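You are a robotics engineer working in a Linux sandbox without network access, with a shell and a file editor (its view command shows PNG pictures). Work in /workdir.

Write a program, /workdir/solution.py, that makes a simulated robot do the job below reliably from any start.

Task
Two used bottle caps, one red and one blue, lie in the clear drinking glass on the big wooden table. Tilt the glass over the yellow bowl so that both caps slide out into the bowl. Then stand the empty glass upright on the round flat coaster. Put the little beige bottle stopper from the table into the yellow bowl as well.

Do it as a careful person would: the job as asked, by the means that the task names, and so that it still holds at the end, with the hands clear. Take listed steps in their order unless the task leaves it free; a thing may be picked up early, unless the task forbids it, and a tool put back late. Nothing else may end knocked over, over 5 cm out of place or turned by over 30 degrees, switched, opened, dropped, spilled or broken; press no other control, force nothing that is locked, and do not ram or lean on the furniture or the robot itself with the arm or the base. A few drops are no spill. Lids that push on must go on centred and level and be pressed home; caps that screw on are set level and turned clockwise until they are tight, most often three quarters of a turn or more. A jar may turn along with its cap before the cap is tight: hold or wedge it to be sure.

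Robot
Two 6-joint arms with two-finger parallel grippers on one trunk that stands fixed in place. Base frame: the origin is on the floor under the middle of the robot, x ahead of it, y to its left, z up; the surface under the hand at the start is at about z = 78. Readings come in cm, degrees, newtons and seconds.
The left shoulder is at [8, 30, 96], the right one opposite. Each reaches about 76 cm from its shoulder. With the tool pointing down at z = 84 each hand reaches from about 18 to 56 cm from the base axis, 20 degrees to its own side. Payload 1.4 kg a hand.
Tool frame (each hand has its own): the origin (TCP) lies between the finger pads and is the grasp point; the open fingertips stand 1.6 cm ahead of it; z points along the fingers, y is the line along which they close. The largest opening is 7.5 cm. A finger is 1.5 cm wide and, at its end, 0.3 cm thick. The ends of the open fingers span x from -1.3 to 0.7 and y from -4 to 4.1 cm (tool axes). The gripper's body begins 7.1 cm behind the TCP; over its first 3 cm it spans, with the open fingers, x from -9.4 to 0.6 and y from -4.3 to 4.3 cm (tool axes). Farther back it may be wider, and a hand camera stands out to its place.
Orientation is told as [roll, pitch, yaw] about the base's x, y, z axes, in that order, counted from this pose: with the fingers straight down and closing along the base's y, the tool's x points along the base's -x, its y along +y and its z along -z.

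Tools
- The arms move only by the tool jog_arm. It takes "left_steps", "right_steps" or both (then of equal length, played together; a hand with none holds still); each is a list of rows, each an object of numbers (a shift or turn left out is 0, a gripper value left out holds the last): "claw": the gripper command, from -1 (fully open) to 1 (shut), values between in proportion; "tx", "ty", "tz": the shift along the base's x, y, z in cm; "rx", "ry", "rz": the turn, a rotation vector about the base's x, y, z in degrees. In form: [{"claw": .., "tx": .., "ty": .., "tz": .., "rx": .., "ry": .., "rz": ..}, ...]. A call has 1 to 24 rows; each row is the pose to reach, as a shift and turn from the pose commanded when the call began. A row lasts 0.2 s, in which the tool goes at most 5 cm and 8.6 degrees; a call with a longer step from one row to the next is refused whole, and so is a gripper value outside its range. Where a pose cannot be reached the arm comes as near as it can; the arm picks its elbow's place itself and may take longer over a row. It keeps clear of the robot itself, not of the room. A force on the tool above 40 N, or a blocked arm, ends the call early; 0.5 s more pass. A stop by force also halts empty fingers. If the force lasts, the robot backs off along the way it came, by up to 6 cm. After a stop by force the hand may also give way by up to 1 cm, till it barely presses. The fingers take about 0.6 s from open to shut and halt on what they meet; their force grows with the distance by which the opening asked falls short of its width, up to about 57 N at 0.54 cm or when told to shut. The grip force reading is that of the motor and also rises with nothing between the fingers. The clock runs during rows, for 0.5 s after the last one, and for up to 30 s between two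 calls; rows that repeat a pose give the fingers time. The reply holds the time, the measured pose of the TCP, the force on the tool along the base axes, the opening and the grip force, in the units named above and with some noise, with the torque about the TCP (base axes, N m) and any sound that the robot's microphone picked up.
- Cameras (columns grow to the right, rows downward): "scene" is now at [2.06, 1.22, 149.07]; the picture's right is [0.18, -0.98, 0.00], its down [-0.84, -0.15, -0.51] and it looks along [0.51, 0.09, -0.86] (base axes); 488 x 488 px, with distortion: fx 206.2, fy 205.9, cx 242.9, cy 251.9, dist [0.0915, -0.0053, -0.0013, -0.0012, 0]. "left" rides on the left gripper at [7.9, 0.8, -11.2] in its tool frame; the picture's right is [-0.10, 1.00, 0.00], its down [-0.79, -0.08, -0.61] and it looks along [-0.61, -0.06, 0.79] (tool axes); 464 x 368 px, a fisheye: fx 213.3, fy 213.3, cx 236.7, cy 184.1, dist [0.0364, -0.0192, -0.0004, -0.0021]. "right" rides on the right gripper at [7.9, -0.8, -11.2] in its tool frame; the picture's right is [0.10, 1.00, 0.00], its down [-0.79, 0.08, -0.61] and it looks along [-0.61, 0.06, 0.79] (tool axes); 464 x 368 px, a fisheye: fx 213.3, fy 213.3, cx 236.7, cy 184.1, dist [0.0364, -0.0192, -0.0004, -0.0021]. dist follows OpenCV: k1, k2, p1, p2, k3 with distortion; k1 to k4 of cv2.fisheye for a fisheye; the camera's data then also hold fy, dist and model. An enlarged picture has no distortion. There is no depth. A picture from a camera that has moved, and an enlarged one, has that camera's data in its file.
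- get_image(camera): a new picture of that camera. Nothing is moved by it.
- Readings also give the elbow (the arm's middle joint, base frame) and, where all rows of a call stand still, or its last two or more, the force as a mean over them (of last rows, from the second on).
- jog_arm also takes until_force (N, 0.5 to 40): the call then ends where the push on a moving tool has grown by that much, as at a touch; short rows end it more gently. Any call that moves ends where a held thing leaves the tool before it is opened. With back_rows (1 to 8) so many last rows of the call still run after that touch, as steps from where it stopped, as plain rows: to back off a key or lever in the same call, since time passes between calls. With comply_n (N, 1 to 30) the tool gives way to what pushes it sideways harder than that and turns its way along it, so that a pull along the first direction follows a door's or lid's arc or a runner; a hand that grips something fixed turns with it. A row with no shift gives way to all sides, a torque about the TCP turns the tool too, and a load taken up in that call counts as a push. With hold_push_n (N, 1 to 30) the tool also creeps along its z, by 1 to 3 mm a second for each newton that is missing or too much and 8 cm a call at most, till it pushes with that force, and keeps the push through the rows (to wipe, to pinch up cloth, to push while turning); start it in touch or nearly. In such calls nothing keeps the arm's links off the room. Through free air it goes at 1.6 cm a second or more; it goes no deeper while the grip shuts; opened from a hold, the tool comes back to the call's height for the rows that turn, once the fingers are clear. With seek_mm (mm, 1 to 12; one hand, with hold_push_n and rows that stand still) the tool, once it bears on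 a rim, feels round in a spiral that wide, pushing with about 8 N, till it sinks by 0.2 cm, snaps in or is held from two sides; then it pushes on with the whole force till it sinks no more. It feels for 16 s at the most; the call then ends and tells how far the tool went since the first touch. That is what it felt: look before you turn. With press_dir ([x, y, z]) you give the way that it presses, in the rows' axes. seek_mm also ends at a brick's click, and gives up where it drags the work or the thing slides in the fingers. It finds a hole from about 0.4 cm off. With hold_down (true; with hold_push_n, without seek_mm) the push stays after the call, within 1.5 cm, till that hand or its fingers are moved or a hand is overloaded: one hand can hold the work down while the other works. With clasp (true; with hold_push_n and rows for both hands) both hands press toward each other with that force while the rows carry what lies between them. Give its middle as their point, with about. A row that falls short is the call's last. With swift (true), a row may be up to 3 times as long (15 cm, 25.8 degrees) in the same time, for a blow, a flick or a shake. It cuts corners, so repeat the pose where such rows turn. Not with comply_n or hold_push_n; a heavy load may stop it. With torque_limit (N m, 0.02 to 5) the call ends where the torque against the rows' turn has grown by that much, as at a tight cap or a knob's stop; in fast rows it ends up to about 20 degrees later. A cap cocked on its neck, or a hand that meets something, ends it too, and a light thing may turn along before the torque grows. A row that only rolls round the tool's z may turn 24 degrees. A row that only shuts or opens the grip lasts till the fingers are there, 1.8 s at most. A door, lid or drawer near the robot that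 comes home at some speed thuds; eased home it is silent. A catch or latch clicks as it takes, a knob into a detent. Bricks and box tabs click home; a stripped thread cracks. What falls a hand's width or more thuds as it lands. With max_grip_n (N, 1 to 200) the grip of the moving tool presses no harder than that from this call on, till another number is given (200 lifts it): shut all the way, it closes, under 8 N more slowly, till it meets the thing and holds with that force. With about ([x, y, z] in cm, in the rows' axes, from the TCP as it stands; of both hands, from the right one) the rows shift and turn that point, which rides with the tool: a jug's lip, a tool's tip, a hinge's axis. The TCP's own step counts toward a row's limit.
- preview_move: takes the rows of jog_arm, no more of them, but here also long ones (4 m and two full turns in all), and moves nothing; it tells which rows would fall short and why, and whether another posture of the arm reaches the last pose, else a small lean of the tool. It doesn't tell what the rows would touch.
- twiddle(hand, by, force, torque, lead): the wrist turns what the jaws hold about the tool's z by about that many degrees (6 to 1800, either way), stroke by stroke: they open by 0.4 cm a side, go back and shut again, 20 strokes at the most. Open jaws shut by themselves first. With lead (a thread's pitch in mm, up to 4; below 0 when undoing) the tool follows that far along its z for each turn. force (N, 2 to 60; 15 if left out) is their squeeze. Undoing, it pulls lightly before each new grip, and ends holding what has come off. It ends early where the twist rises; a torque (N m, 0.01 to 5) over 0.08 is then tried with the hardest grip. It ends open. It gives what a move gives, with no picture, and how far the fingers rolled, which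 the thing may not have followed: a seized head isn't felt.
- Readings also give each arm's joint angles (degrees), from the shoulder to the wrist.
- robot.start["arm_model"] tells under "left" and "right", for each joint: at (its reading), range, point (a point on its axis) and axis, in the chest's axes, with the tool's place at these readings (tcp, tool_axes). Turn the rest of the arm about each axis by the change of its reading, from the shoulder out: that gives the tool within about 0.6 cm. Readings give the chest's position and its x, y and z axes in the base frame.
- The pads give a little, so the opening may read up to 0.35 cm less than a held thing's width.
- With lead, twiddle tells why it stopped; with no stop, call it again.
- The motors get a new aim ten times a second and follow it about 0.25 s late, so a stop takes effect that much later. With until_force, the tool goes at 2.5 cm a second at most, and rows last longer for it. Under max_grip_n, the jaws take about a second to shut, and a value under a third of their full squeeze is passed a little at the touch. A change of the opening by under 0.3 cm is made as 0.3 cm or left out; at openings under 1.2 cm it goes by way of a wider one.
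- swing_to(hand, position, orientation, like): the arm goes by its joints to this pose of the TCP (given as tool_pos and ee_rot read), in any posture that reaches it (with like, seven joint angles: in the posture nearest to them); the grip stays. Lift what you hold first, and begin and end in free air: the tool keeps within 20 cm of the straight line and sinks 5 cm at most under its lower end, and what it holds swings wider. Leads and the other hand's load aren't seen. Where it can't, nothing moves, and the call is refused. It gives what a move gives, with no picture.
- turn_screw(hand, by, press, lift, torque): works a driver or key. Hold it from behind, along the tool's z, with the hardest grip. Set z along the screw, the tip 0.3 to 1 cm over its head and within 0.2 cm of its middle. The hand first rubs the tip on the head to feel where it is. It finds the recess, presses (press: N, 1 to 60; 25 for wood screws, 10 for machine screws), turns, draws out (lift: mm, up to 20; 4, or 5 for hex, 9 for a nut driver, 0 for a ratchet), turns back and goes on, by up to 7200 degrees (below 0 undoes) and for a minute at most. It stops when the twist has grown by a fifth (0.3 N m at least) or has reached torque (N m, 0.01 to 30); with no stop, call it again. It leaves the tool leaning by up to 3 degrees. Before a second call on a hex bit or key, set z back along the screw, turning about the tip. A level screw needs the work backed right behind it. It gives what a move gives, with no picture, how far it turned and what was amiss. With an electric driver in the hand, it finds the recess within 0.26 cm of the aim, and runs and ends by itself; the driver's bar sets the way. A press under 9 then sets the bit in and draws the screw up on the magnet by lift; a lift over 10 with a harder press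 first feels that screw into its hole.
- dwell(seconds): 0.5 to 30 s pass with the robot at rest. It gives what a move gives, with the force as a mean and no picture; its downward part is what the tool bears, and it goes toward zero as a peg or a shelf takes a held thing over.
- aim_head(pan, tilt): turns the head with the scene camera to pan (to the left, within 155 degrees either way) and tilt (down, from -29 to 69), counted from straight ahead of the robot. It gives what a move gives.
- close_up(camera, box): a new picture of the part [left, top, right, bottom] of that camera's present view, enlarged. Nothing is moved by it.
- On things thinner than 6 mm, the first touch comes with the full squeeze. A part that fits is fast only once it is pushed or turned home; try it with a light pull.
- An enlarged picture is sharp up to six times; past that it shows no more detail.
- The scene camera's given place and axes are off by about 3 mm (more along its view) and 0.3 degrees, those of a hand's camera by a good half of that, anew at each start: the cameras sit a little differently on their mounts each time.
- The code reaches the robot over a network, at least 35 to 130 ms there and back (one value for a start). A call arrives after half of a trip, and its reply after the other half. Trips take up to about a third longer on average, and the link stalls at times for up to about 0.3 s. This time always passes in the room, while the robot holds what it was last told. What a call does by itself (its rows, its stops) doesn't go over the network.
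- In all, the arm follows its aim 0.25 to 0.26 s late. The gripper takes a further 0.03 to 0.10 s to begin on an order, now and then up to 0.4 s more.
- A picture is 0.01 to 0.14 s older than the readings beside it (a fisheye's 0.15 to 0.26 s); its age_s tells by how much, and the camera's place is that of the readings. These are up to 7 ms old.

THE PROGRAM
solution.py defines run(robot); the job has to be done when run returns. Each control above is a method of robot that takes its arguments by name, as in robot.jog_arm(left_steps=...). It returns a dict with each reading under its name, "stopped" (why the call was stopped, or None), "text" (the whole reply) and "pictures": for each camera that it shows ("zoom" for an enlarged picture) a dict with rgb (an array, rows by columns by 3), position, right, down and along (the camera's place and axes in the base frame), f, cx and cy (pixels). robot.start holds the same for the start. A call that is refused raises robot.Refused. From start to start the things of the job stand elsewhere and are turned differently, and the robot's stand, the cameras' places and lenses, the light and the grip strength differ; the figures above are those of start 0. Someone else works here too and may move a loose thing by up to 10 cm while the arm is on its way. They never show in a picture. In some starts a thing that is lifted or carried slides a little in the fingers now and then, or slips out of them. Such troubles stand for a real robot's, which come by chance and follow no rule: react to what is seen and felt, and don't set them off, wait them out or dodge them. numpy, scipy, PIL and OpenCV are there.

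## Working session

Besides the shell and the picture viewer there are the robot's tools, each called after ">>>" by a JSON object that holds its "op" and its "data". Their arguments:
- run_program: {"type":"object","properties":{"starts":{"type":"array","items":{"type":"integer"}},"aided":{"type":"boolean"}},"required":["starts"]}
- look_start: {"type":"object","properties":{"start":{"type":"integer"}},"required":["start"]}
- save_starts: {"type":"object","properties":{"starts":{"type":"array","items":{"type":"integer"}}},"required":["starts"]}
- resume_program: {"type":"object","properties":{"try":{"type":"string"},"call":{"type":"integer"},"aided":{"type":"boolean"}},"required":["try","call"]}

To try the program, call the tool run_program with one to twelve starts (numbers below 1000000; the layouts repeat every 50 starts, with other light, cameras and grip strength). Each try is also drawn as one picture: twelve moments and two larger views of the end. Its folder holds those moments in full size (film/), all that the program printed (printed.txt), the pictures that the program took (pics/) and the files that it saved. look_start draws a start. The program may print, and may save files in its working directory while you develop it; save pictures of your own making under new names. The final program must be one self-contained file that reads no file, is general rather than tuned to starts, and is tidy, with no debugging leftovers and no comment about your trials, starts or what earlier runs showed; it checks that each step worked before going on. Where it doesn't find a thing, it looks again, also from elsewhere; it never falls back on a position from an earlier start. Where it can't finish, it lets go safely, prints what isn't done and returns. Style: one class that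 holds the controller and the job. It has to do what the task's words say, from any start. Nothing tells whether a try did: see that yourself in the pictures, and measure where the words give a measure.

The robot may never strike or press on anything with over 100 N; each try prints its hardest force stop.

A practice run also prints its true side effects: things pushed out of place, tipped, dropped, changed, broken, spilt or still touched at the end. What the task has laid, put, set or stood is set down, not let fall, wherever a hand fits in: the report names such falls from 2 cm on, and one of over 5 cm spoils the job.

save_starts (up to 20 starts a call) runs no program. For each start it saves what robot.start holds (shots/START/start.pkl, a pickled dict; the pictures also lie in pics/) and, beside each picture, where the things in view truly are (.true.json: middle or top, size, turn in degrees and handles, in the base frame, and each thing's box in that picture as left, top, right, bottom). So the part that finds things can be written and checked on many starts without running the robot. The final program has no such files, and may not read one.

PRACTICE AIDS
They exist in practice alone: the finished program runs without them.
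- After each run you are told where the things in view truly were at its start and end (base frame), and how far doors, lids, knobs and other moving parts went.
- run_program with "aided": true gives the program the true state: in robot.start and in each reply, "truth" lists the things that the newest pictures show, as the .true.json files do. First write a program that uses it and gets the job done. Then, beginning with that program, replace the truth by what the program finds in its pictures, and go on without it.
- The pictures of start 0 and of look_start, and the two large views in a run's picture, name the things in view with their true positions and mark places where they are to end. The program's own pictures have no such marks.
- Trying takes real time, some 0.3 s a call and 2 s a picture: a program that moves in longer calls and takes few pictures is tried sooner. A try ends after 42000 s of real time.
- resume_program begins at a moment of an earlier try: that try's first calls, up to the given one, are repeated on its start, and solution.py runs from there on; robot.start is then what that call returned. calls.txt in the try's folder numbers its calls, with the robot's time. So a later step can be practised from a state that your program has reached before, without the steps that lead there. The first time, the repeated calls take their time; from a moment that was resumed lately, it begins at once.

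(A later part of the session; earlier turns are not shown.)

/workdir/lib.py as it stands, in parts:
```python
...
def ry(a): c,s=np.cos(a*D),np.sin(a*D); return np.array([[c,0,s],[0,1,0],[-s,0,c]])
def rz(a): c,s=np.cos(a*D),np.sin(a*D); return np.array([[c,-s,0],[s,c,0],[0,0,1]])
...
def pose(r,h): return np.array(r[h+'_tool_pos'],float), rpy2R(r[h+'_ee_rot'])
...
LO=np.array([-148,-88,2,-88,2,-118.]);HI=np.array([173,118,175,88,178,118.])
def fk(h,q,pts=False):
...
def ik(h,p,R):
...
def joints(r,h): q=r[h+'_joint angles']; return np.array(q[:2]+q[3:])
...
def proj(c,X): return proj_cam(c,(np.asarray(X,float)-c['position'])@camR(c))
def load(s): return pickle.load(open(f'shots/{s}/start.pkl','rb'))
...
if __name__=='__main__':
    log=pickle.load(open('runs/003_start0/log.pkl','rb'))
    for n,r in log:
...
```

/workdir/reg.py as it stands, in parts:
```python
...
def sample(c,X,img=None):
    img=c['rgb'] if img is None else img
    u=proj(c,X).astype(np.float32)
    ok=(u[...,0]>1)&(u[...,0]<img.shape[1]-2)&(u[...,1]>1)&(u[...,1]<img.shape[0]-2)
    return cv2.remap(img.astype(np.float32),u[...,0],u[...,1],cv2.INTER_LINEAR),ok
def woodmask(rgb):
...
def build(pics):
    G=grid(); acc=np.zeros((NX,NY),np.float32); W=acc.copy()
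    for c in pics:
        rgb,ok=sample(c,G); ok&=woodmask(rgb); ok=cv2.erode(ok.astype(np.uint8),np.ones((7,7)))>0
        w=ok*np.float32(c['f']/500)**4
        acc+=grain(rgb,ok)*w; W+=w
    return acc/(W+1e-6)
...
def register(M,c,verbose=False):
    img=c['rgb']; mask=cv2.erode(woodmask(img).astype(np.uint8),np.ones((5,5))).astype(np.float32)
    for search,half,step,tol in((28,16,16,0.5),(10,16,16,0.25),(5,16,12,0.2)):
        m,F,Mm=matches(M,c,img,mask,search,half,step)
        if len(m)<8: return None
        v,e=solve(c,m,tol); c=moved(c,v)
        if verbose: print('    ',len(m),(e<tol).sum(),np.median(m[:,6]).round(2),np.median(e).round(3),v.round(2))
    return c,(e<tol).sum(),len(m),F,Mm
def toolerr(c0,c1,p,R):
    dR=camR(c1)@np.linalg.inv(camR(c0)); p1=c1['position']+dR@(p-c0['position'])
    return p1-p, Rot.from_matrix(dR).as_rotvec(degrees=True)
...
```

View /workdir/v/m0.png

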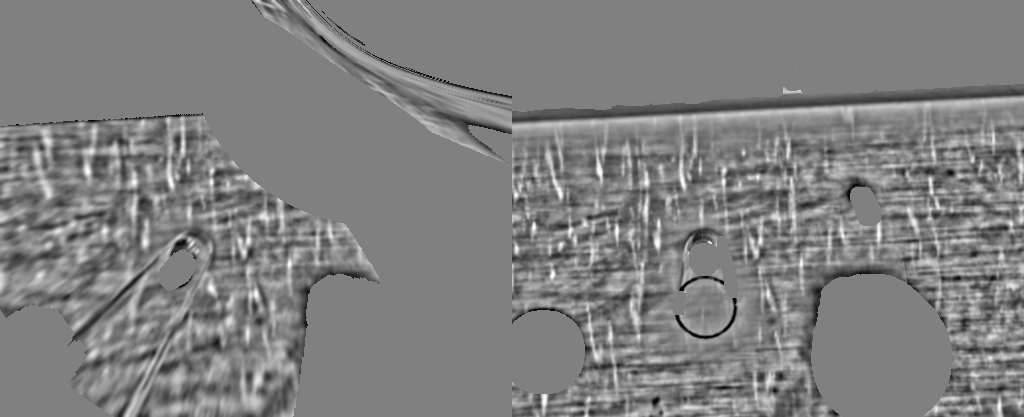

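```bash
cd /workdir; python3 - <<'E'
s=open('reg.py').read()
s=s.replace("    return cv2.remap(img","    d=X-c['position']; ok&=d@c['along']>0.4*np.linalg.norm(d,axis=-1)\n    return cv2.remap(img")
open('reg.py','w').write(s)
E
cat > devbase.py <<'E'
class Dev:
    def __init__(s,robot):
        s.r=robot; s.st=robot.start; s.log=[('start',robot.start,robot.start)]
        s.cmd={h:pose(s.st,h) for h in('left','right')}; s.hist=[]
        s.T={t['name']:t for t in robot.start.get('truth',[])}
    def call(s,n,tag=None,**k):
        r=getattr(s.r,n)(**k)
        if 'left_tool_pos' in r: s.st=r
        for t in r.get('truth',[]): s.T[t['name']]=t
        s.log.append((tag or n,r,s.st))
        if r.get('stopped') or 'out of reach' in r['text'] or 'sound' in r['text']: print('!!',n,r.get('stopped'),[l for l in r['text'].split('\n') if 'reach' in l or 'sound' in l])
        return r
    def path(s,h,poses,claw=None,**k):
        for i in range(0,len(poses),24):
            p0,Ra=s.cmd[h]; rows=[]
            for p,R in poses[i:i+24]:
                v=Rot.from_matrix(R@Ra.T).as_rotvec(degrees=True); d=p-p0
                rows.append(dict(tx=d[0],ty=d[1],tz=d[2],rx=v[0],ry=v[1],rz=v[2]))
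                if claw is not None: rows[-1]['claw']=claw
            rows=[{a:float(b) for a,b in r.items()} for r in rows]
            r=s.call('jog_arm',**{h+'_steps':rows},**k); s.cmd[h]=(p,R)
            s.hist.append((h,ik(h,p,R),joints(r,h),r[h+'_ft_force'],r[h+'_torque'],r[h+'_finger_gap']))
        return r
    def goq(s,h,q,claw=None,sp=1):
        q0=ik(h,*s.cmd[h]); n=1
        while True:
            P=[fk(h,q0+(q-q0)*i/n) for i in range(n+1)]
            if all(np.linalg.norm(a[0]-b[0])<4*sp and Rot.from_matrix(a[1]@b[1].T).magnitude()<7.5*D*sp for a,b in zip(P,P[1:])): break
            n+=1
        s.path(h,P[1:],claw)
    def line(s,h,p,R,step=1.5,ang=5,**k):
        p0,Ra=s.cmd[h]; v=Rot.from_matrix(R@Ra.T).as_rotvec()
        n=int(max(np.linalg.norm(p-p0)/step,np.linalg.norm(v)/D/ang))+1
        return s.path(h,[(p0+(p-p0)*i/n,Rot.from_rotvec(v*i/n).as_matrix()@Ra) for i in range(1,n+1)],**k)
    def go(s,h,p,R,claw=None,sp=1):
        q=ik(h,np.array(p,float),R); assert q is not None and (q>LO).all() and (q<HI).all(),q
        s.goq(h,q,claw,sp)
    def zoom(s,X,size,tag=None):
        c=s.scene; u=proj(c,X); 
        u=np.clip(u,size/2,488-size/2)
        return s.call('close_up',tag,camera='scene',box=[int(u[0]-size/2),int(u[1]-size/2),int(u[0]+size/2),int(u[1]+size/2)])['pictures']['zoom']
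    def head(s,pan,tilt):
        s.call('aim_head',pan=pan,tilt=tilt); s.scene=s.call('get_image',camera='scene')['pictures']['scene']
    def fix(s,h,tag='hand'):
        c=s.call('get_image',tag,camera=h)['pictures'][h]; o=register(s.M,c); p,R=pose(s.st,h)
        if o is None: print('reg fail'); return p,R
        dp,dr=toolerr(c,o[0],p,R); print(h,'reg',dp.round(2),dr.round(2),o[1:3])
        return p+dp,Rot.from_rotvec(dr*D).as_matrix()@R
    def servo(s,h,p,R,n=2,**k):
        for i in range(n):
            pt,Rt=s.fix(h); print('   err',(pt-p).round(2),Rot.from_matrix(Rt@R.T).as_rotvec(degrees=True).round(1))
            pc,Rc=s.cmd[h]; s.line(h,pc+p-pt,R@Rt.T@Rc,**k)
def toolR(yaw,pitch,roll=0): return rz(yaw)@ry(90+pitch)@rz(roll)
E
cat > body.py <<'E'
def run(robot):
    d=Dev(robot)
    try: job(d)
    finally: pickle.dump(d.log,open('log.pkl','wb')); pickle.dump(d.hist,open('hist.pkl','wb'))
def job(d):
    h='left'
    d.goq('left',np.array([-35,0,70,60,90,0.])); d.goq('right',np.array([-35,0,70,60,90,0.]))
    d.head(0,55)
    d.M=build([d.zoom([54,0,78],240,'mosaic')]+[d.zoom([52,y,78],120,'mosaic') for y in (25,0,-25)])
    G=np.array(d.T['ribbed glass']['centre']); G[2]=78; B=np.array(d.T['enamel bowl']['centre']); B[2]=78
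    yaw=np.degrees(np.arctan2(G[1]-30,G[0]-6)); al=33
    R=toolR(yaw,al); fw=rz(yaw)[:,0]
    pg=G+[0,0,4.2]-0.5*R[:,2]
    pre=pg-6*fw+[0,0,2]
    d.go(h,pre+[0,0,12],R); d.line(h,pre,R); d.servo(h,pre,R)
    d.zoom(G+[0,0,5],70,'pre')
    pc,Rc=d.cmd[h]; d.line(h,pc+pg-pre+[0,0,.4]-fw,Rc,step=0.7); d.servo(h,pg,R,2,step=0.7)
    pt,Rt=d.fix(h); print('final',pt-pg); d.zoom(G+[0,0,5],70,'at')
    r=d.path(h,[d.cmd[h]],claw=1,max_grip_n=30); print(r['text']); d.call('dwell',seconds=0.5); print(d.st['left_finger_gap'],d.st['left_finger_force'])
    pt,Rt=d.fix(h); d.zoom(G+[0,0,5],70,'shut'); print(d.T['ribbed glass'])
    pc,Rc=d.cmd[h]; d.line(h,pc+[0,0,12],Rc,step=1); p2,R2=d.fix(h); d.zoom(G+[0,0,17],70,'lift'); print(d.T['ribbed glass'],d.st['left_finger_gap'])
    up=(d.cmd[h]); qup=ik(h,*up)
    g=Rt.T@[0,0,1.]; far=Rt.T@fw; rim=Rt.T@(G+[0,0,9.3]-pt); print('g',g,'rim',rim)
    psi,az=-20,260
    lipd=far*np.cos(psi*D)+np.cross(g,far)*np.sin(psi*D); lip=rim+3.35*lipd; T=np.stack([lipd,np.cross(g,lipd),g],1)
    def pp(th,z):
        R=rz(az)@ry(th)@T.T; L=B-2*rz(az)[:,0]+[0,0,z]; return L-R@lip,R
    for th in (20,40,60,80,100,110,120): print(th,ik(h,*pp(th,np.interp(th,[20,60,90],[22,15,9]))).round())
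    d.go(h,*pp(60,15),sp=0.6)
    for th in (80,90,96,102,108,114,120):
        d.line(h,*pp(th,np.interp(th,[20,60,90],[22,15,9])),ang=2); d.call('dwell',seconds=0.5)
        print(th); d.fix(h,'pourhand'); d.zoom(B+[0,0,8],80,'pour'); print(d.T['ribbed glass'],d.st['left_finger_gap'])
    d.line(h,*pp(80,13)); d.line(h,*pp(60,17)); d.goq(h,qup,sp=0.6)
    d.fix(h); d.zoom(B,60,'bowl'); d.zoom(G+[0,0,17],70,'lift')
    d.line(h,pc+[0,0,2],Rc,step=1)
    for i in range(8):
        d.line(h,pc+[0,0,1.5-0.5*i],Rc,step=0.3); print(d.st['left_tool_pos'],d.st['left_ft_force'],d.st['left_torque'])
    d.line(h,pc,Rc); d.path(h,[d.cmd[h]],claw=-1)
    d.line(h,pc-7*fw+[0,0,4],Rc,step=1); d.fix(h);  d.zoom(G+[0,0,5],70,'left')
E
cat > mk.sh <<'E'
sed '/^if __name__/,$d' lib.py > solution.py; sed '/^if __name__/,$d;/^from lib/d' reg.py >> solution.py; cat devbase.py body.py >> solution.py
E
sh mk.sh
```

```text
(no output)
```

>>> {"op": "run_program", "data": {"starts": [0], "aided": true}}

```text
start 0: the program crashed; ended at 26 s after 29 calls; force stops 0; side effects: glass is still touched; picture: runs/005_start0/film.png
truly, at the start (base frame, cm): ribbed glass middle [51.0, 0.0, 82.7], turned 90.0 degrees; enamel bowl middle [59.2, 20.1, 81.1], turned 83.0 degrees; cork coaster middle [63.5, -20.1, 78.3], turned 62.0 degrees; cork middle [44.3, 19.3, 79.9], turned -72.0 degrees
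truly, at the end (base frame, cm): ribbed glass middle [50.2, 0.0, 91.9], turned 86.0 degrees; enamel bowl middle [59.2, 20.1, 81.1], turned 83.0 degrees; cork coaster middle [63.5, -20.1, 78.3], turned 62.0 degrees; cork middle [44.3, 19.3, 79.9], turned -72.0 degrees
 [-0.11  0.93 -0.61] [1.01 0.98 1.06] (np.int64(101), 106)
   err [-0.02  0.88 -0.1 ] [0.7 0.8 1.4]
left reg [ 0.03  1.09 -0.59] [1.   0.92 1.34] (np.int64(89), 94)
   err [ 0.09  0.63 -0.38] [0.5 0.5 0.6]
left reg [ 0.    1.05 -0.63] [0.96 0.87 1.32] (np.int64(47), 47)
   err [-0.82  0.25  0.73] [-0.7 -1.2 -0.2]
left reg [-0.05  0.95 -0.59] [0.96 0.77 1.23] (np.int64(41), 41)
   err [-0.16 -0.35  0.15] [-0.  -0.1 -0.6]
left reg [-0.15  0.82 -0.63] [1.14 0.83 1.18] (np.int64(41), 41)
final [-0.11006983 -0.20749622 -0.05315423]
time: 21.2
left_tool_pos: [50.79, -0.74, 83.06]
left_ee_rot: [-0.6, -58.1, -34.5]
left_ft_force: [0.3, -1.3, 0.2]
left_mean force: [-2.69, 1.46, 2.01]
left_torque: [0.03, 0.1, 0.02]
left_finger_gap: 6.02
left_finger_force: 28.4
left_joint angles: [34.2, 37.4, 0.0, 110.2, -25.7, 89.2, -0.1]
left_elbow: [20.9, 19.78, 116.99]
right_tool_pos: [37.75, -52.23, 117.27]
right_ee_rot: [-0.2, -49.7, -35.0]
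right_ft_force: [0.2, -1.6, 0.9]
right_mean force: [1.12, -0.32, 0.19]
right_torque: [-0.05, -0.01, -0.02]
right_finger_gap: 7.49
right_finger_force: 0.0
right_joint angles: [-34.9, 0.4, 0.0, 70.3, 59.7, 90.3, 0.1]
right_elbow: [7.8, -31.22, 122.4]
left joints allow a turn about the tool's z of: [120.0, -120.0]
chest position: [0.01, -0.01, 96.0]
chest axes: [[1.0, 0.0, 0.0], [0.0, 1.0, 0.0], [0.0, 0.0, 1.0]]
head pan, tilt: [0.1, 55.1]
6.02 27.7
left reg [-0.13  0.81 -0.63] [1.1  0.9  1.21] (np.int64(40), 40)
{'name': 'ribbed glass', 'centre': [50.8, -0.5, 82.7], 'size': [6.8, 6.8, 9.3], 'yaw': 86.0, 'tilt': 0, 'foot_top_z': [78.0, 87.4]}
left reg [-0.18  0.85 -0.8 ] [1.2  1.03 1.03] (np.int64(366), 384)
{'name': 'ribbed glass', 'centre': [50.2, 0.0, 91.9], 'size': [6.8, 6.8, 9.3], 'yaw': 86.0, 'tilt': 4, 'foot_top_z': [87.0, 96.9]} 6.02
g [-0.83610232  0.00145459 -0.54857159] rim [-4.26990435  0.1534983  -2.402827  ]
Traceback (most recent call last):
  File "solution.py", line 193, in run
    try: job(d)
         ~~~^^^
  File "solution.py", line 218, in job
    for th in (20,40,60,80,100,110,120): print(th,ik(h,*pp(th,np.interp(th,[20,60,90],[22,15,9]))).round())
                                                  ^^^^^^^^^^^^^^^^^^^^^^^^^^^^^^^^^^^^^^^^^^^^^^^^^^^^^^
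AttributeError: 'NoneType' object has no attribute 'round'
```

```bash
cd /workdir; cat > show.py <<'E'
import sys
from lib import *
from PIL import Image
log=pickle.load(open(sys.argv[1]+'/log.pkl','rb')); tags=sys.argv[2].split(','); W=int(sys.argv[3]) if len(sys.argv)>3 else 4
sc=float(sys.argv[4]) if len(sys.argv)>4 else 1
ims=[]
for k,(n,r,st) in enumerate(log):
    if n in tags or str(k) in tags:
        for c in r['pictures'].values():
            im=np.zeros((488,488,3),np.uint8); a=c['rgb']; a=a[::-1,::-1] if a.shape[1]==464 else a; im[:a.shape[0],:a.shape[1]]=a
            cv2.putText(im,f'{k} {n}',(5,20),0,0.7,(0,255,0),2); ims.append(cv2.resize(im,None,fx=sc,fy=sc,interpolation=cv2.INTER_AREA))
while len(ims)%W: ims.append(ims[0]*0)
Image.fromarray(np.vstack([np.hstack(ims[i:i+W]) for i in range(0,len(ims),W)])).save('v/m0.png')
E
python3 show.py runs/005_start0 pre,at,shut,lift,20,24,27,28; python3 -c "
from lib import *
for h,qc,q,F,T,g in pickle.load(open('runs/005_start0/hist.pkl','rb')): print(h,qc.round(1),(q-qc).round(1),(fk(h,q)[0]-fk(h,qc)[0]).round(2),F,g)
"
```

```text
left [-35.  -0.  70.  60.  90.  -0.] [ 0.2  0.3  0.6  0.   0.  -0.2] [ 0.12 -0.06 -0.57] [2.8, 0.1, 1.0] 7.49
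right [-35.  -0.  70.  60.  90.  -0.] [ 0.3  0.4  0.4 -0.4  0.3  0.1] [ 0.27 -0.04 -0.4 ] [4.1, -3.4, 3.4] 7.49
left [ 33.7   9.3 114.9  -1.2  90.    0. ] [ 0.  -0.4 -0.7  0.9  0.1  0.4] [ 0.03 -0.03  0.53] [0.3, -0.2, 2.8] 7.49
left [ 33.7  24.7 127.1 -28.7  90.    0. ] [ 0.  -0.7 -0.4  0.7  0.2  0.4] [ 0.13 -0.06  0.52] [-0.7, -0.6, 2.7] 7.49
left [ 34.3  25.4 126.6 -30.1  89.3  -0.4] [-0.4 -0.6  0.1  0.9  0.2  0.3] [0.08 0.43 0.16] [-2.4, 1.4, 1.9] 7.49
left [ 35.   25.2 126.4 -30.4  89.3  -0.2] [-0.3 -0.4  0.3  0.1  0.2  0.1] [0.05 0.33 0.12] [-1.1, 2.1, 0.9] 7.49
left [ 34.8  35.7 113.2 -27.7  89.2  -0.3] [-0.1 -0.7  0.6 -0.7  0.2  0.2] [0.11 0.14 0.46] [-3.9, 2.9, 1.7] 7.49
left [ 34.5  38.  109.8 -25.3  89.   -0.2] [ 0.1 -0.8  0.6 -0.6  0.1  0. ] [-0.02 -0.07  0.55] [-6.6, 4.3, 2.2] 7.49
left [ 3.41e+01  3.81e+01  1.10e+02 -2.54e+01  8.92e+01 -1.00e-01] [ 0.2 -0.7  0.2 -0.2 -0.   0.1] [-0.03 -0.17  0.55] [-3.7, 1.5, 1.2] 7.49
left [ 3.41e+01  3.81e+01  1.10e+02 -2.54e+01  8.92e+01 -1.00e-01] [ 0.1 -0.7  0.2 -0.3 -0.  -0. ] [ 0.06 -0.1   0.58] [0.3, -1.3, 0.2] 6.02
left [ 3.410e+01  2.400e+01  1.005e+02 -1.900e+00  8.920e+01 -1.000e-01] [ 0.1  1.3  1.1  0.4 -0.1 -0.1] [-0.6   0.32 -2.03] [0.1, -0.7, -4.0] 6.02
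```

View /workdir/v/m0.png

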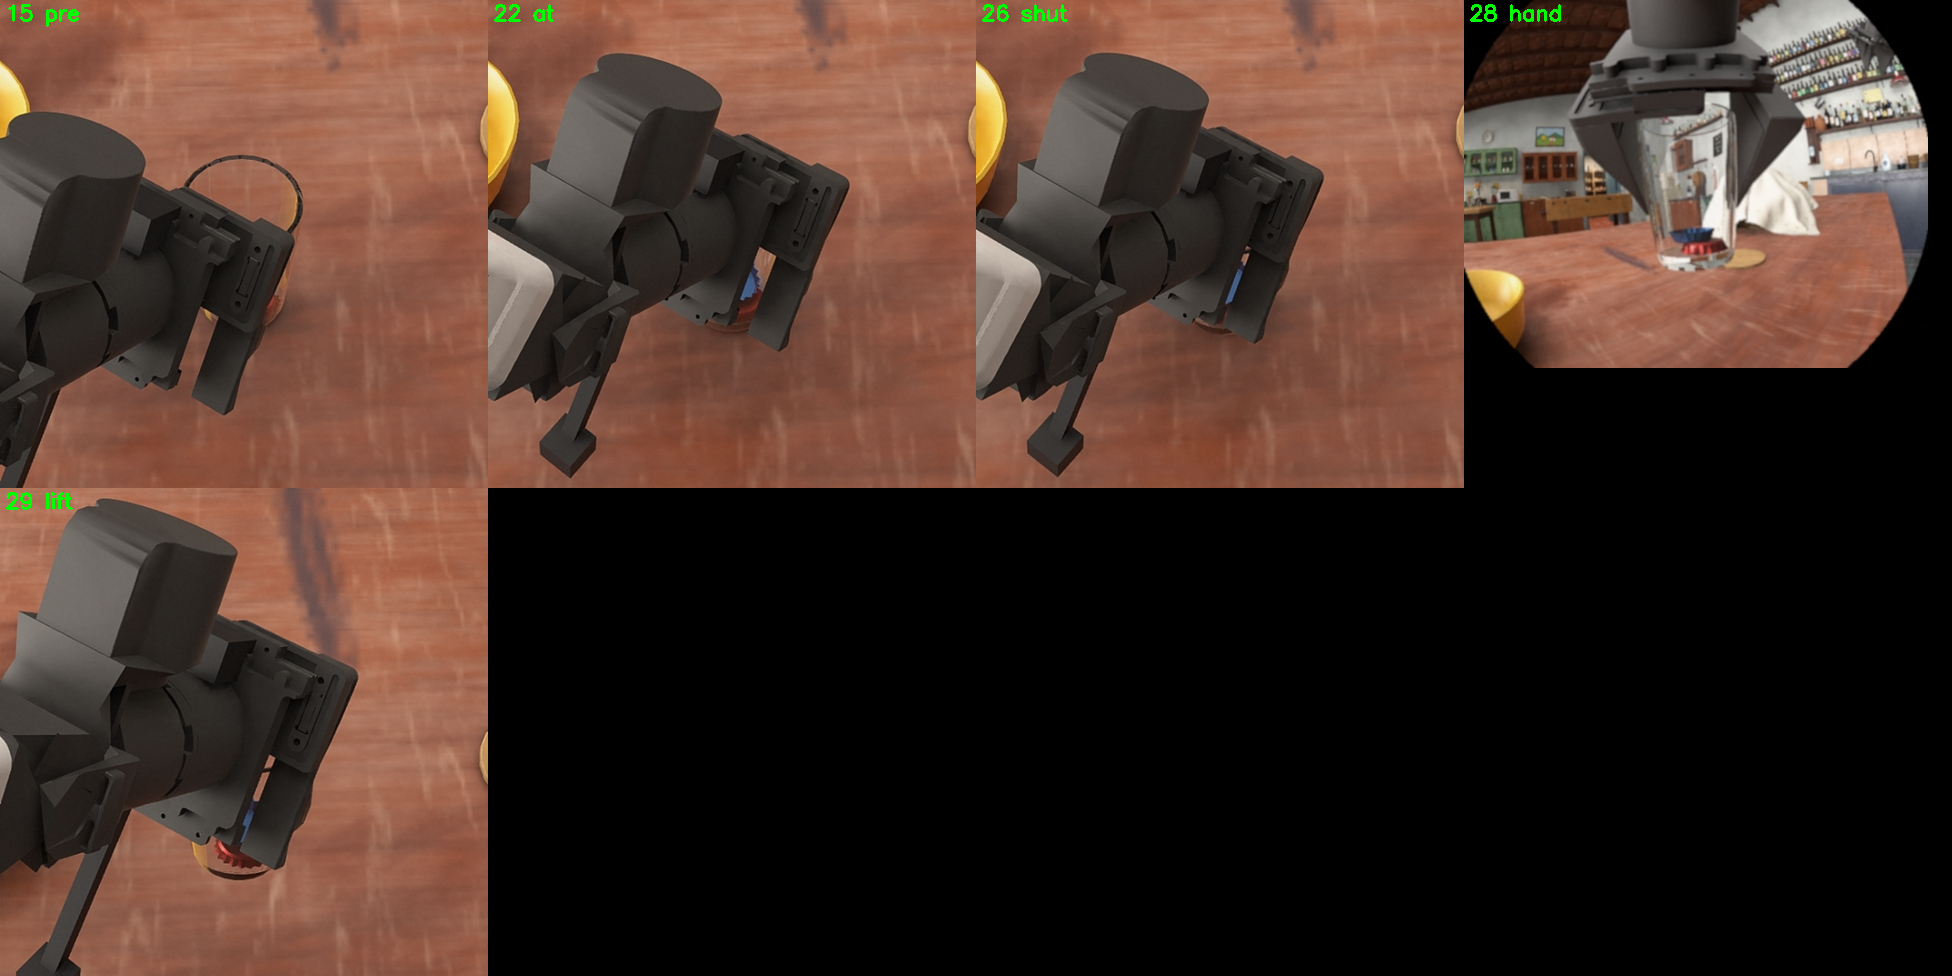

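```bash
cd /workdir; sed -i '/for th in (20,40,60,80,100,110,120): print/d' body.py; sh mk.sh; python3 -c "
from solution import *
g=np.array([-0.836,0,-0.5486]); rim=np.array([-4.27,0.15,-2.4]); far=np.array([-0.5486,0,0.836]);B=np.array([59.2,20.1,78]);h='left'
psi,az=-20,260
lipd=far*np.cos(psi*D)+np.cross(g,far)*np.sin(psi*D); lip=rim+3.35*lipd; T=np.stack([lipd,np.cross(g,lipd),g],1)
def pp(th,z):
    R=rz(az)@ry(th)@T.T; L=B-2*rz(az)[:,0]+[0,0,z]; return L-R@lip,R
for th in (20,40,60,80,100,110,120):
    q=ik(h,*pp(th,np.interp(th,[20,60,90],[22,15,9]))); print(th,None if q is None else q.round())
print(ik(h,*pp(60,17)),ik(h,*pp(80,13)))
"
```

```text
20 None
40 None
60 [  8.  53.  41.  70.  94. -82.]
80 [ 14.  52.  53.  59. 115. -82.]
100 [ 20.  56.  56.  54. 136. -81.]
110 [ 22.  60.  54.  55. 146. -81.]
120 [ 24.  63.  52.  56. 156. -81.]
[  7.8925183   55.44603059  30.88984959  76.83659513  94.11399268
 -82.1441759 ] [ 14.36709162  51.99585879  48.53852454  63.15232    115.11568418
 -81.69628678]
```

```bash
cd /workdir; sed -i 's/pp(60,17)/pp(60,15)/; s/d.line(h,\*pp(th,np.interp(th,\[20,60,90\],\[22,15,9\])),ang=2)/d.line(h,*pp(th,np.interp(th,[20,60,90],[22,15,10])),ang=2)/' body.py; sh mk.sh
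```

```text
(no output)
```

>>> {"op": "run_program", "data": {"starts": [0], "aided": true}}

```text
start 0: the program ran to its end; ended at 79 s after 78 calls; force stops 0; side effects: none; picture: runs/006_start0/film.png
truly, at the start (base frame, cm): ribbed glass middle [51.0, 0.0, 82.7], turned 90.0 degrees; enamel bowl middle [59.2, 20.1, 81.1], turned 83.0 degrees; cork coaster middle [63.5, -20.1, 78.3], turned 62.0 degrees; cork middle [44.3, 19.3, 79.9], turned -72.0 degrees
truly, at the end (base frame, cm): ribbed glass middle [51.5, -0.3, 82.7], turned 84.0 degrees; enamel bowl middle [59.2, 20.1, 81.1], turned 83.0 degrees; used crown cap middle [59.7, 22.3, 78.7], turned -110.0 degrees; cork coaster middle [63.5, -20.1, 78.3], turned 62.0 degrees
.12 0.9  1.2 ] (np.int64(36), 36)
{'name': 'ribbed glass', 'centre': [50.8, -0.5, 82.7], 'size': [6.8, 6.8, 9.3], 'yaw': 86.0, 'tilt': 1, 'foot_top_z': [78.0, 87.4]}
left reg [-0.27  0.79 -0.84] [1.27 1.07 0.94] (np.int64(363), 385)
{'name': 'ribbed glass', 'centre': [50.3, -0.1, 92.1], 'size': [6.8, 6.8, 9.3], 'yaw': 86.0, 'tilt': 3, 'foot_top_z': [87.2, 97.0]} 6.02
g [-0.83703171  0.0008673  -0.5471537 ] rim [-4.27597318  0.22298598 -2.35449593]
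80
left reg [0.16 0.59 0.3 ] [0.93 0.83 0.71] (np.int64(686), 709)
{'name': 'ribbed glass', 'centre': [60.0, 27.5, 91.4], 'size': [6.8, 6.8, 9.3], 'yaw': 1.0, 'tilt': 80, 'foot_top_z': [85.8, 96.9]} 6.02
90
left reg [0.2  0.47 0.45] [0.92 0.59 0.6 ] (np.int64(768), 787)
{'name': 'ribbed glass', 'centre': [60.1, 26.9, 91.7], 'size': [6.8, 6.8, 9.3], 'yaw': -10.0, 'tilt': 89, 'foot_top_z': [86.9, 96.6]} 6.02
96
left reg [0.22 0.41 0.46] [1.   0.48 0.49] (np.int64(776), 794)
{'name': 'ribbed glass', 'centre': [60.0, 26.4, 92.0], 'size': [6.8, 6.8, 9.3], 'yaw': -16.0, 'tilt': 95, 'foot_top_z': [86.8, 97.2]} 6.02
102
left reg [0.27 0.36 0.46] [1.02 0.38 0.42] (np.int64(764), 788)
{'name': 'ribbed glass', 'centre': [59.9, 26.0, 92.4], 'size': [6.8, 6.8, 9.3], 'yaw': -23.0, 'tilt': 101, 'foot_top_z': [86.8, 98.0]} 6.02
108
left reg [0.27 0.3  0.46] [1.06 0.33 0.37] (np.int64(734), 772)
{'name': 'ribbed glass', 'centre': [60.0, 25.6, 92.7], 'size': [6.8, 6.8, 9.3], 'yaw': -29.0, 'tilt': 107, 'foot_top_z': [86.7, 98.7]} 6.02
114
left reg [0.35 0.23 0.48] [1.06 0.21 0.26] (np.int64(696), 730)
{'name': 'ribbed glass', 'centre': [59.9, 25.1, 92.8], 'size': [6.8, 6.8, 9.3], 'yaw': -35.0, 'tilt': 113, 'foot_top_z': [86.6, 99.1]} 6.02
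120
left reg [0.38 0.15 0.45] [1.07 0.14 0.17] (np.int64(621), 655)
{'name': 'ribbed glass', 'centre': [59.8, 24.5, 93.2], 'size': [6.8, 6.8, 9.3], 'yaw': -40.0, 'tilt': 119, 'foot_top_z': [86.7, 99.6]} 6.02
left reg [-0.06  1.07 -0.75] [1.44 0.93 1.05] (np.int64(371), 387)
[50.59, -0.26, 83.98] [-0.4, 0.2, 1.7] [0.08, 0.01, -0.01]
[50.58, -0.24, 83.51] [0.4, -0.5, 0.6] [0.04, 0.03, 0.04]
[50.62, -0.29, 83.11] [-0.8, 0.2, 1.5] [0.11, 0.07, -0.02]
[50.86, -0.5, 83.04] [-1.5, 1.7, 3.0] [0.08, 0.11, -0.04]
[51.11, -0.63, 83.01] [-0.3, 0.0, 3.8] [0.08, 0.12, 0.02]
[51.3, -0.86, 83.02] [-1.3, 0.9, 3.7] [0.08, 0.15, -0.01]
[51.5, -1.01, 83.0] [-4.5, 3.4, 6.5] [0.06, 0.15, -0.04]
[51.83, -1.21, 82.93] [-1.1, 1.2, 5.0] [0.03, 0.13, -0.02]
left reg [ 0.02  1.   -0.66] [0.97 0.91 1.16] (np.int64(138), 150)
```

```bash
cd /workdir; python3 show.py runs/006_start0 pourhand,pour,bowl,left 4 0.85; grep -n '!!' runs/006_start0/printed.txt
```

```text
(no output)
```

View /workdir/v/m0.png

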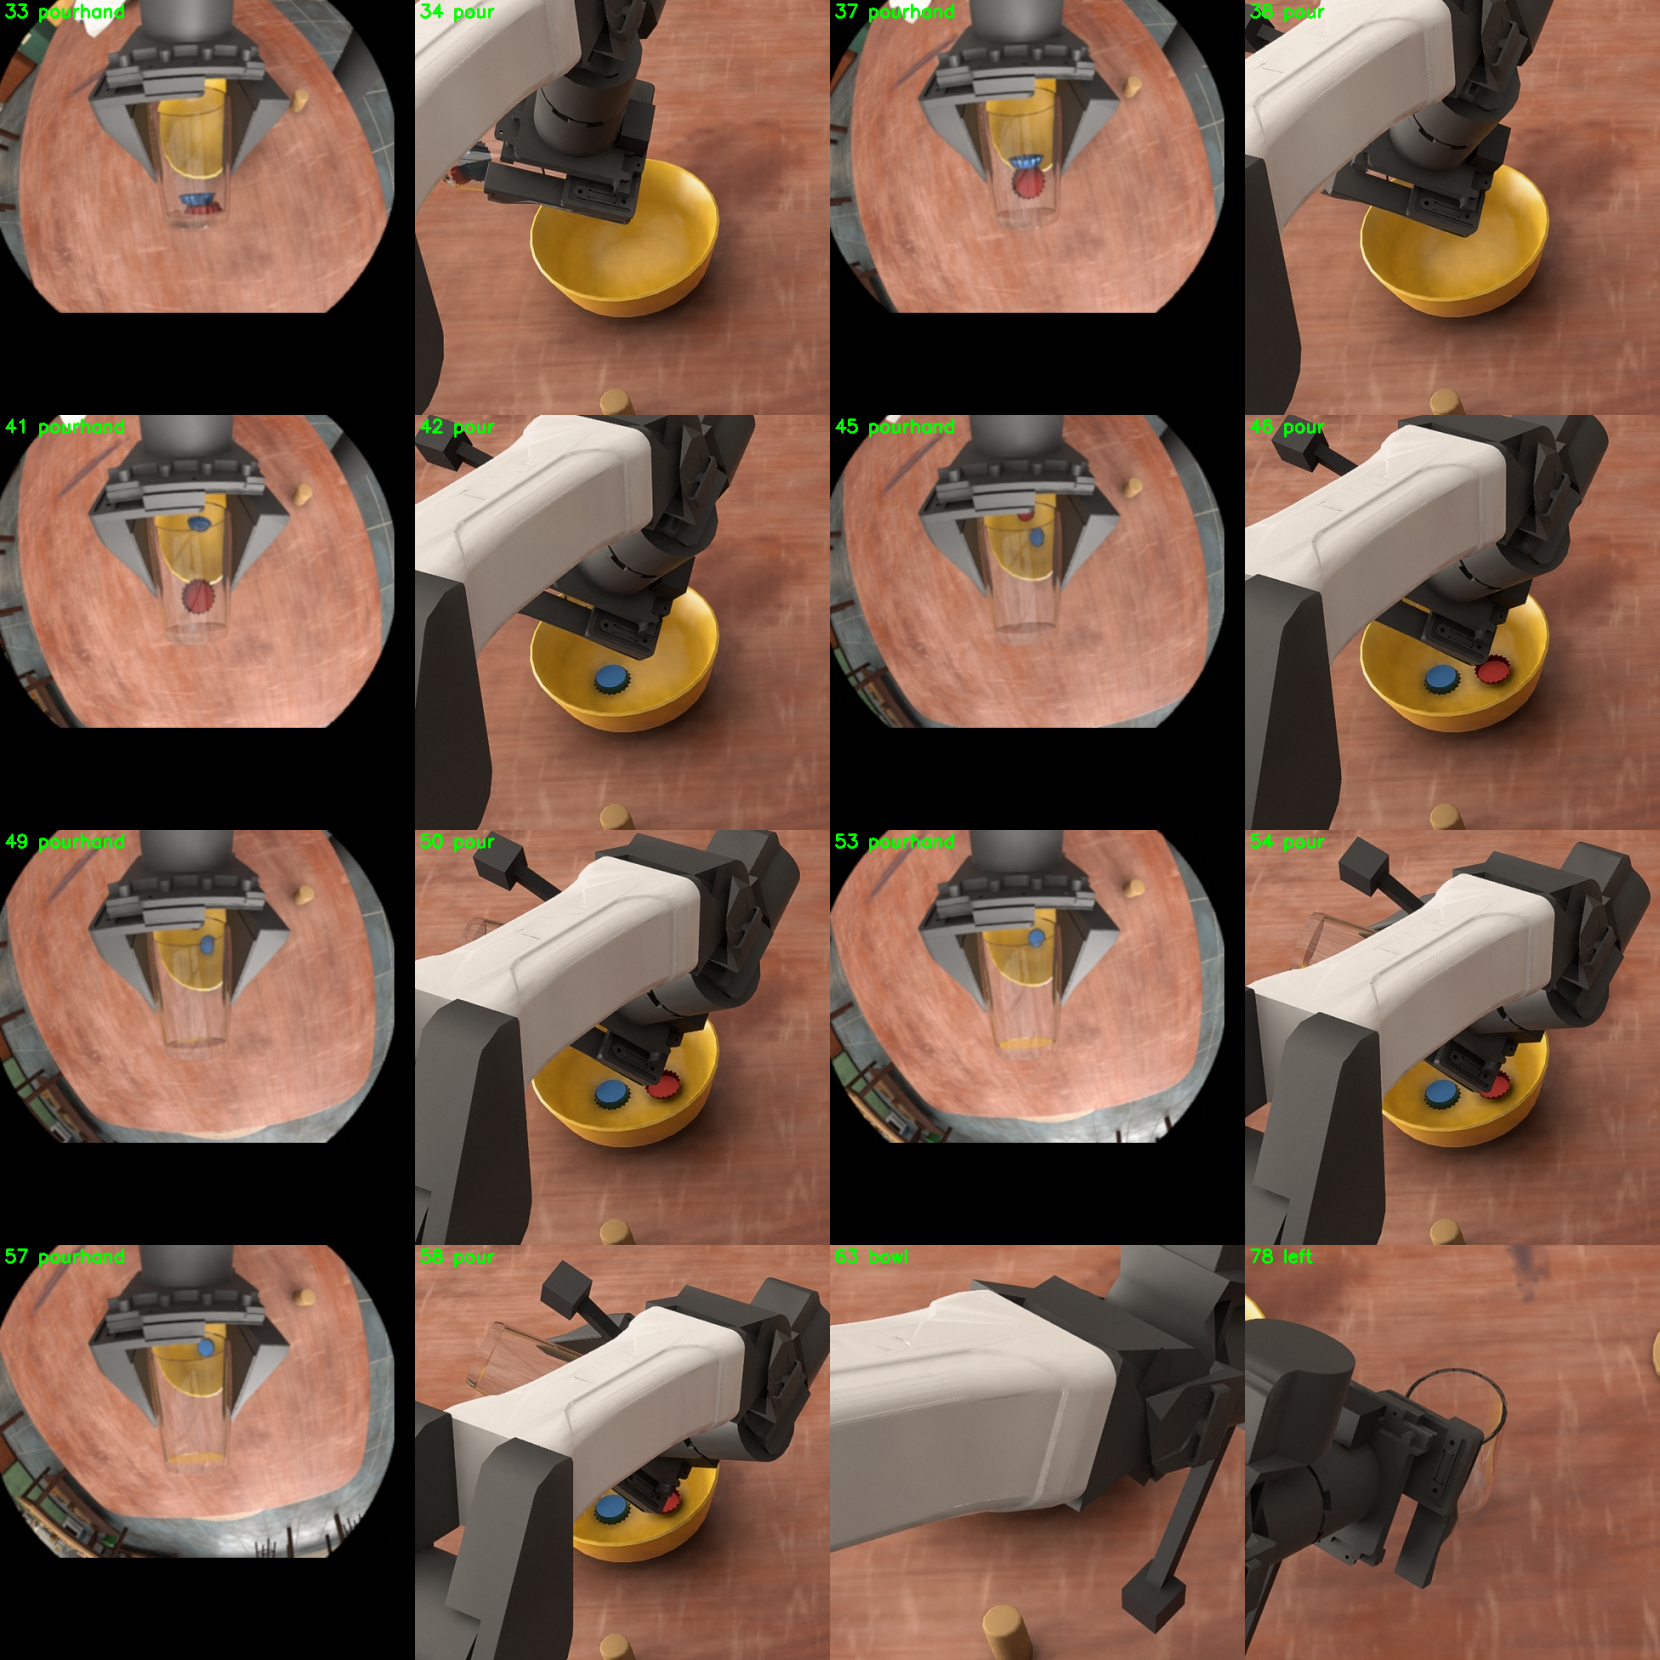

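```bash
cd /workdir; cat > body.py <<'E'
def run(robot):
    d=Dev(robot)
    try: job(d)
    finally: pickle.dump(d.log,open('log.pkl','wb')); pickle.dump(d.hist,open('hist.pkl','wb'))
def job(d):
    d.goq('left',np.array([-35,0,70,60,90,0.])); d.goq('right',np.array([-35,0,70,60,90,0.]))
    d.head(0,55)
    d.M=build([d.zoom([55,y,78],130,'mosaic') for y in (30,0,-30)])
    G=np.array(d.T['ribbed glass']['centre']); G[2]=78
    for n in ('ribbed glass','enamel bowl','cork coaster','cork'): d.zoom(np.array(d.T[n]['centre']),80,n)
    for h,s in(('left',1),('right',-1)):
        yaw=np.degrees(np.arctan2(G[1]-30*s,G[0]-6))
        R=toolR(yaw,33); fw=rz(yaw)[:,0]
        pre=G+[0,0,13]-8*fw
        d.go(h,pre+[0,0,8],R); d.line(h,pre,R); d.fix(h); d.zoom(G+[0,0,5],80,'pre')
        q=ik(h,pre+[0,0,7],R)
        for dq in (0,3,3.3,3.6,3.3,3.0,2.7,2.4,2.1,1.8,1.5,1.2,-1,2):
            d.goq(h,q+dq)
        d.goq(h,np.array([-35,0,70,60,90,0.]))
    for n in ('ribbed glass','enamel bowl','cork coaster','cork'): print(n,d.T[n]['centre'])
E
sh mk.sh
```

```text
(no output)
```

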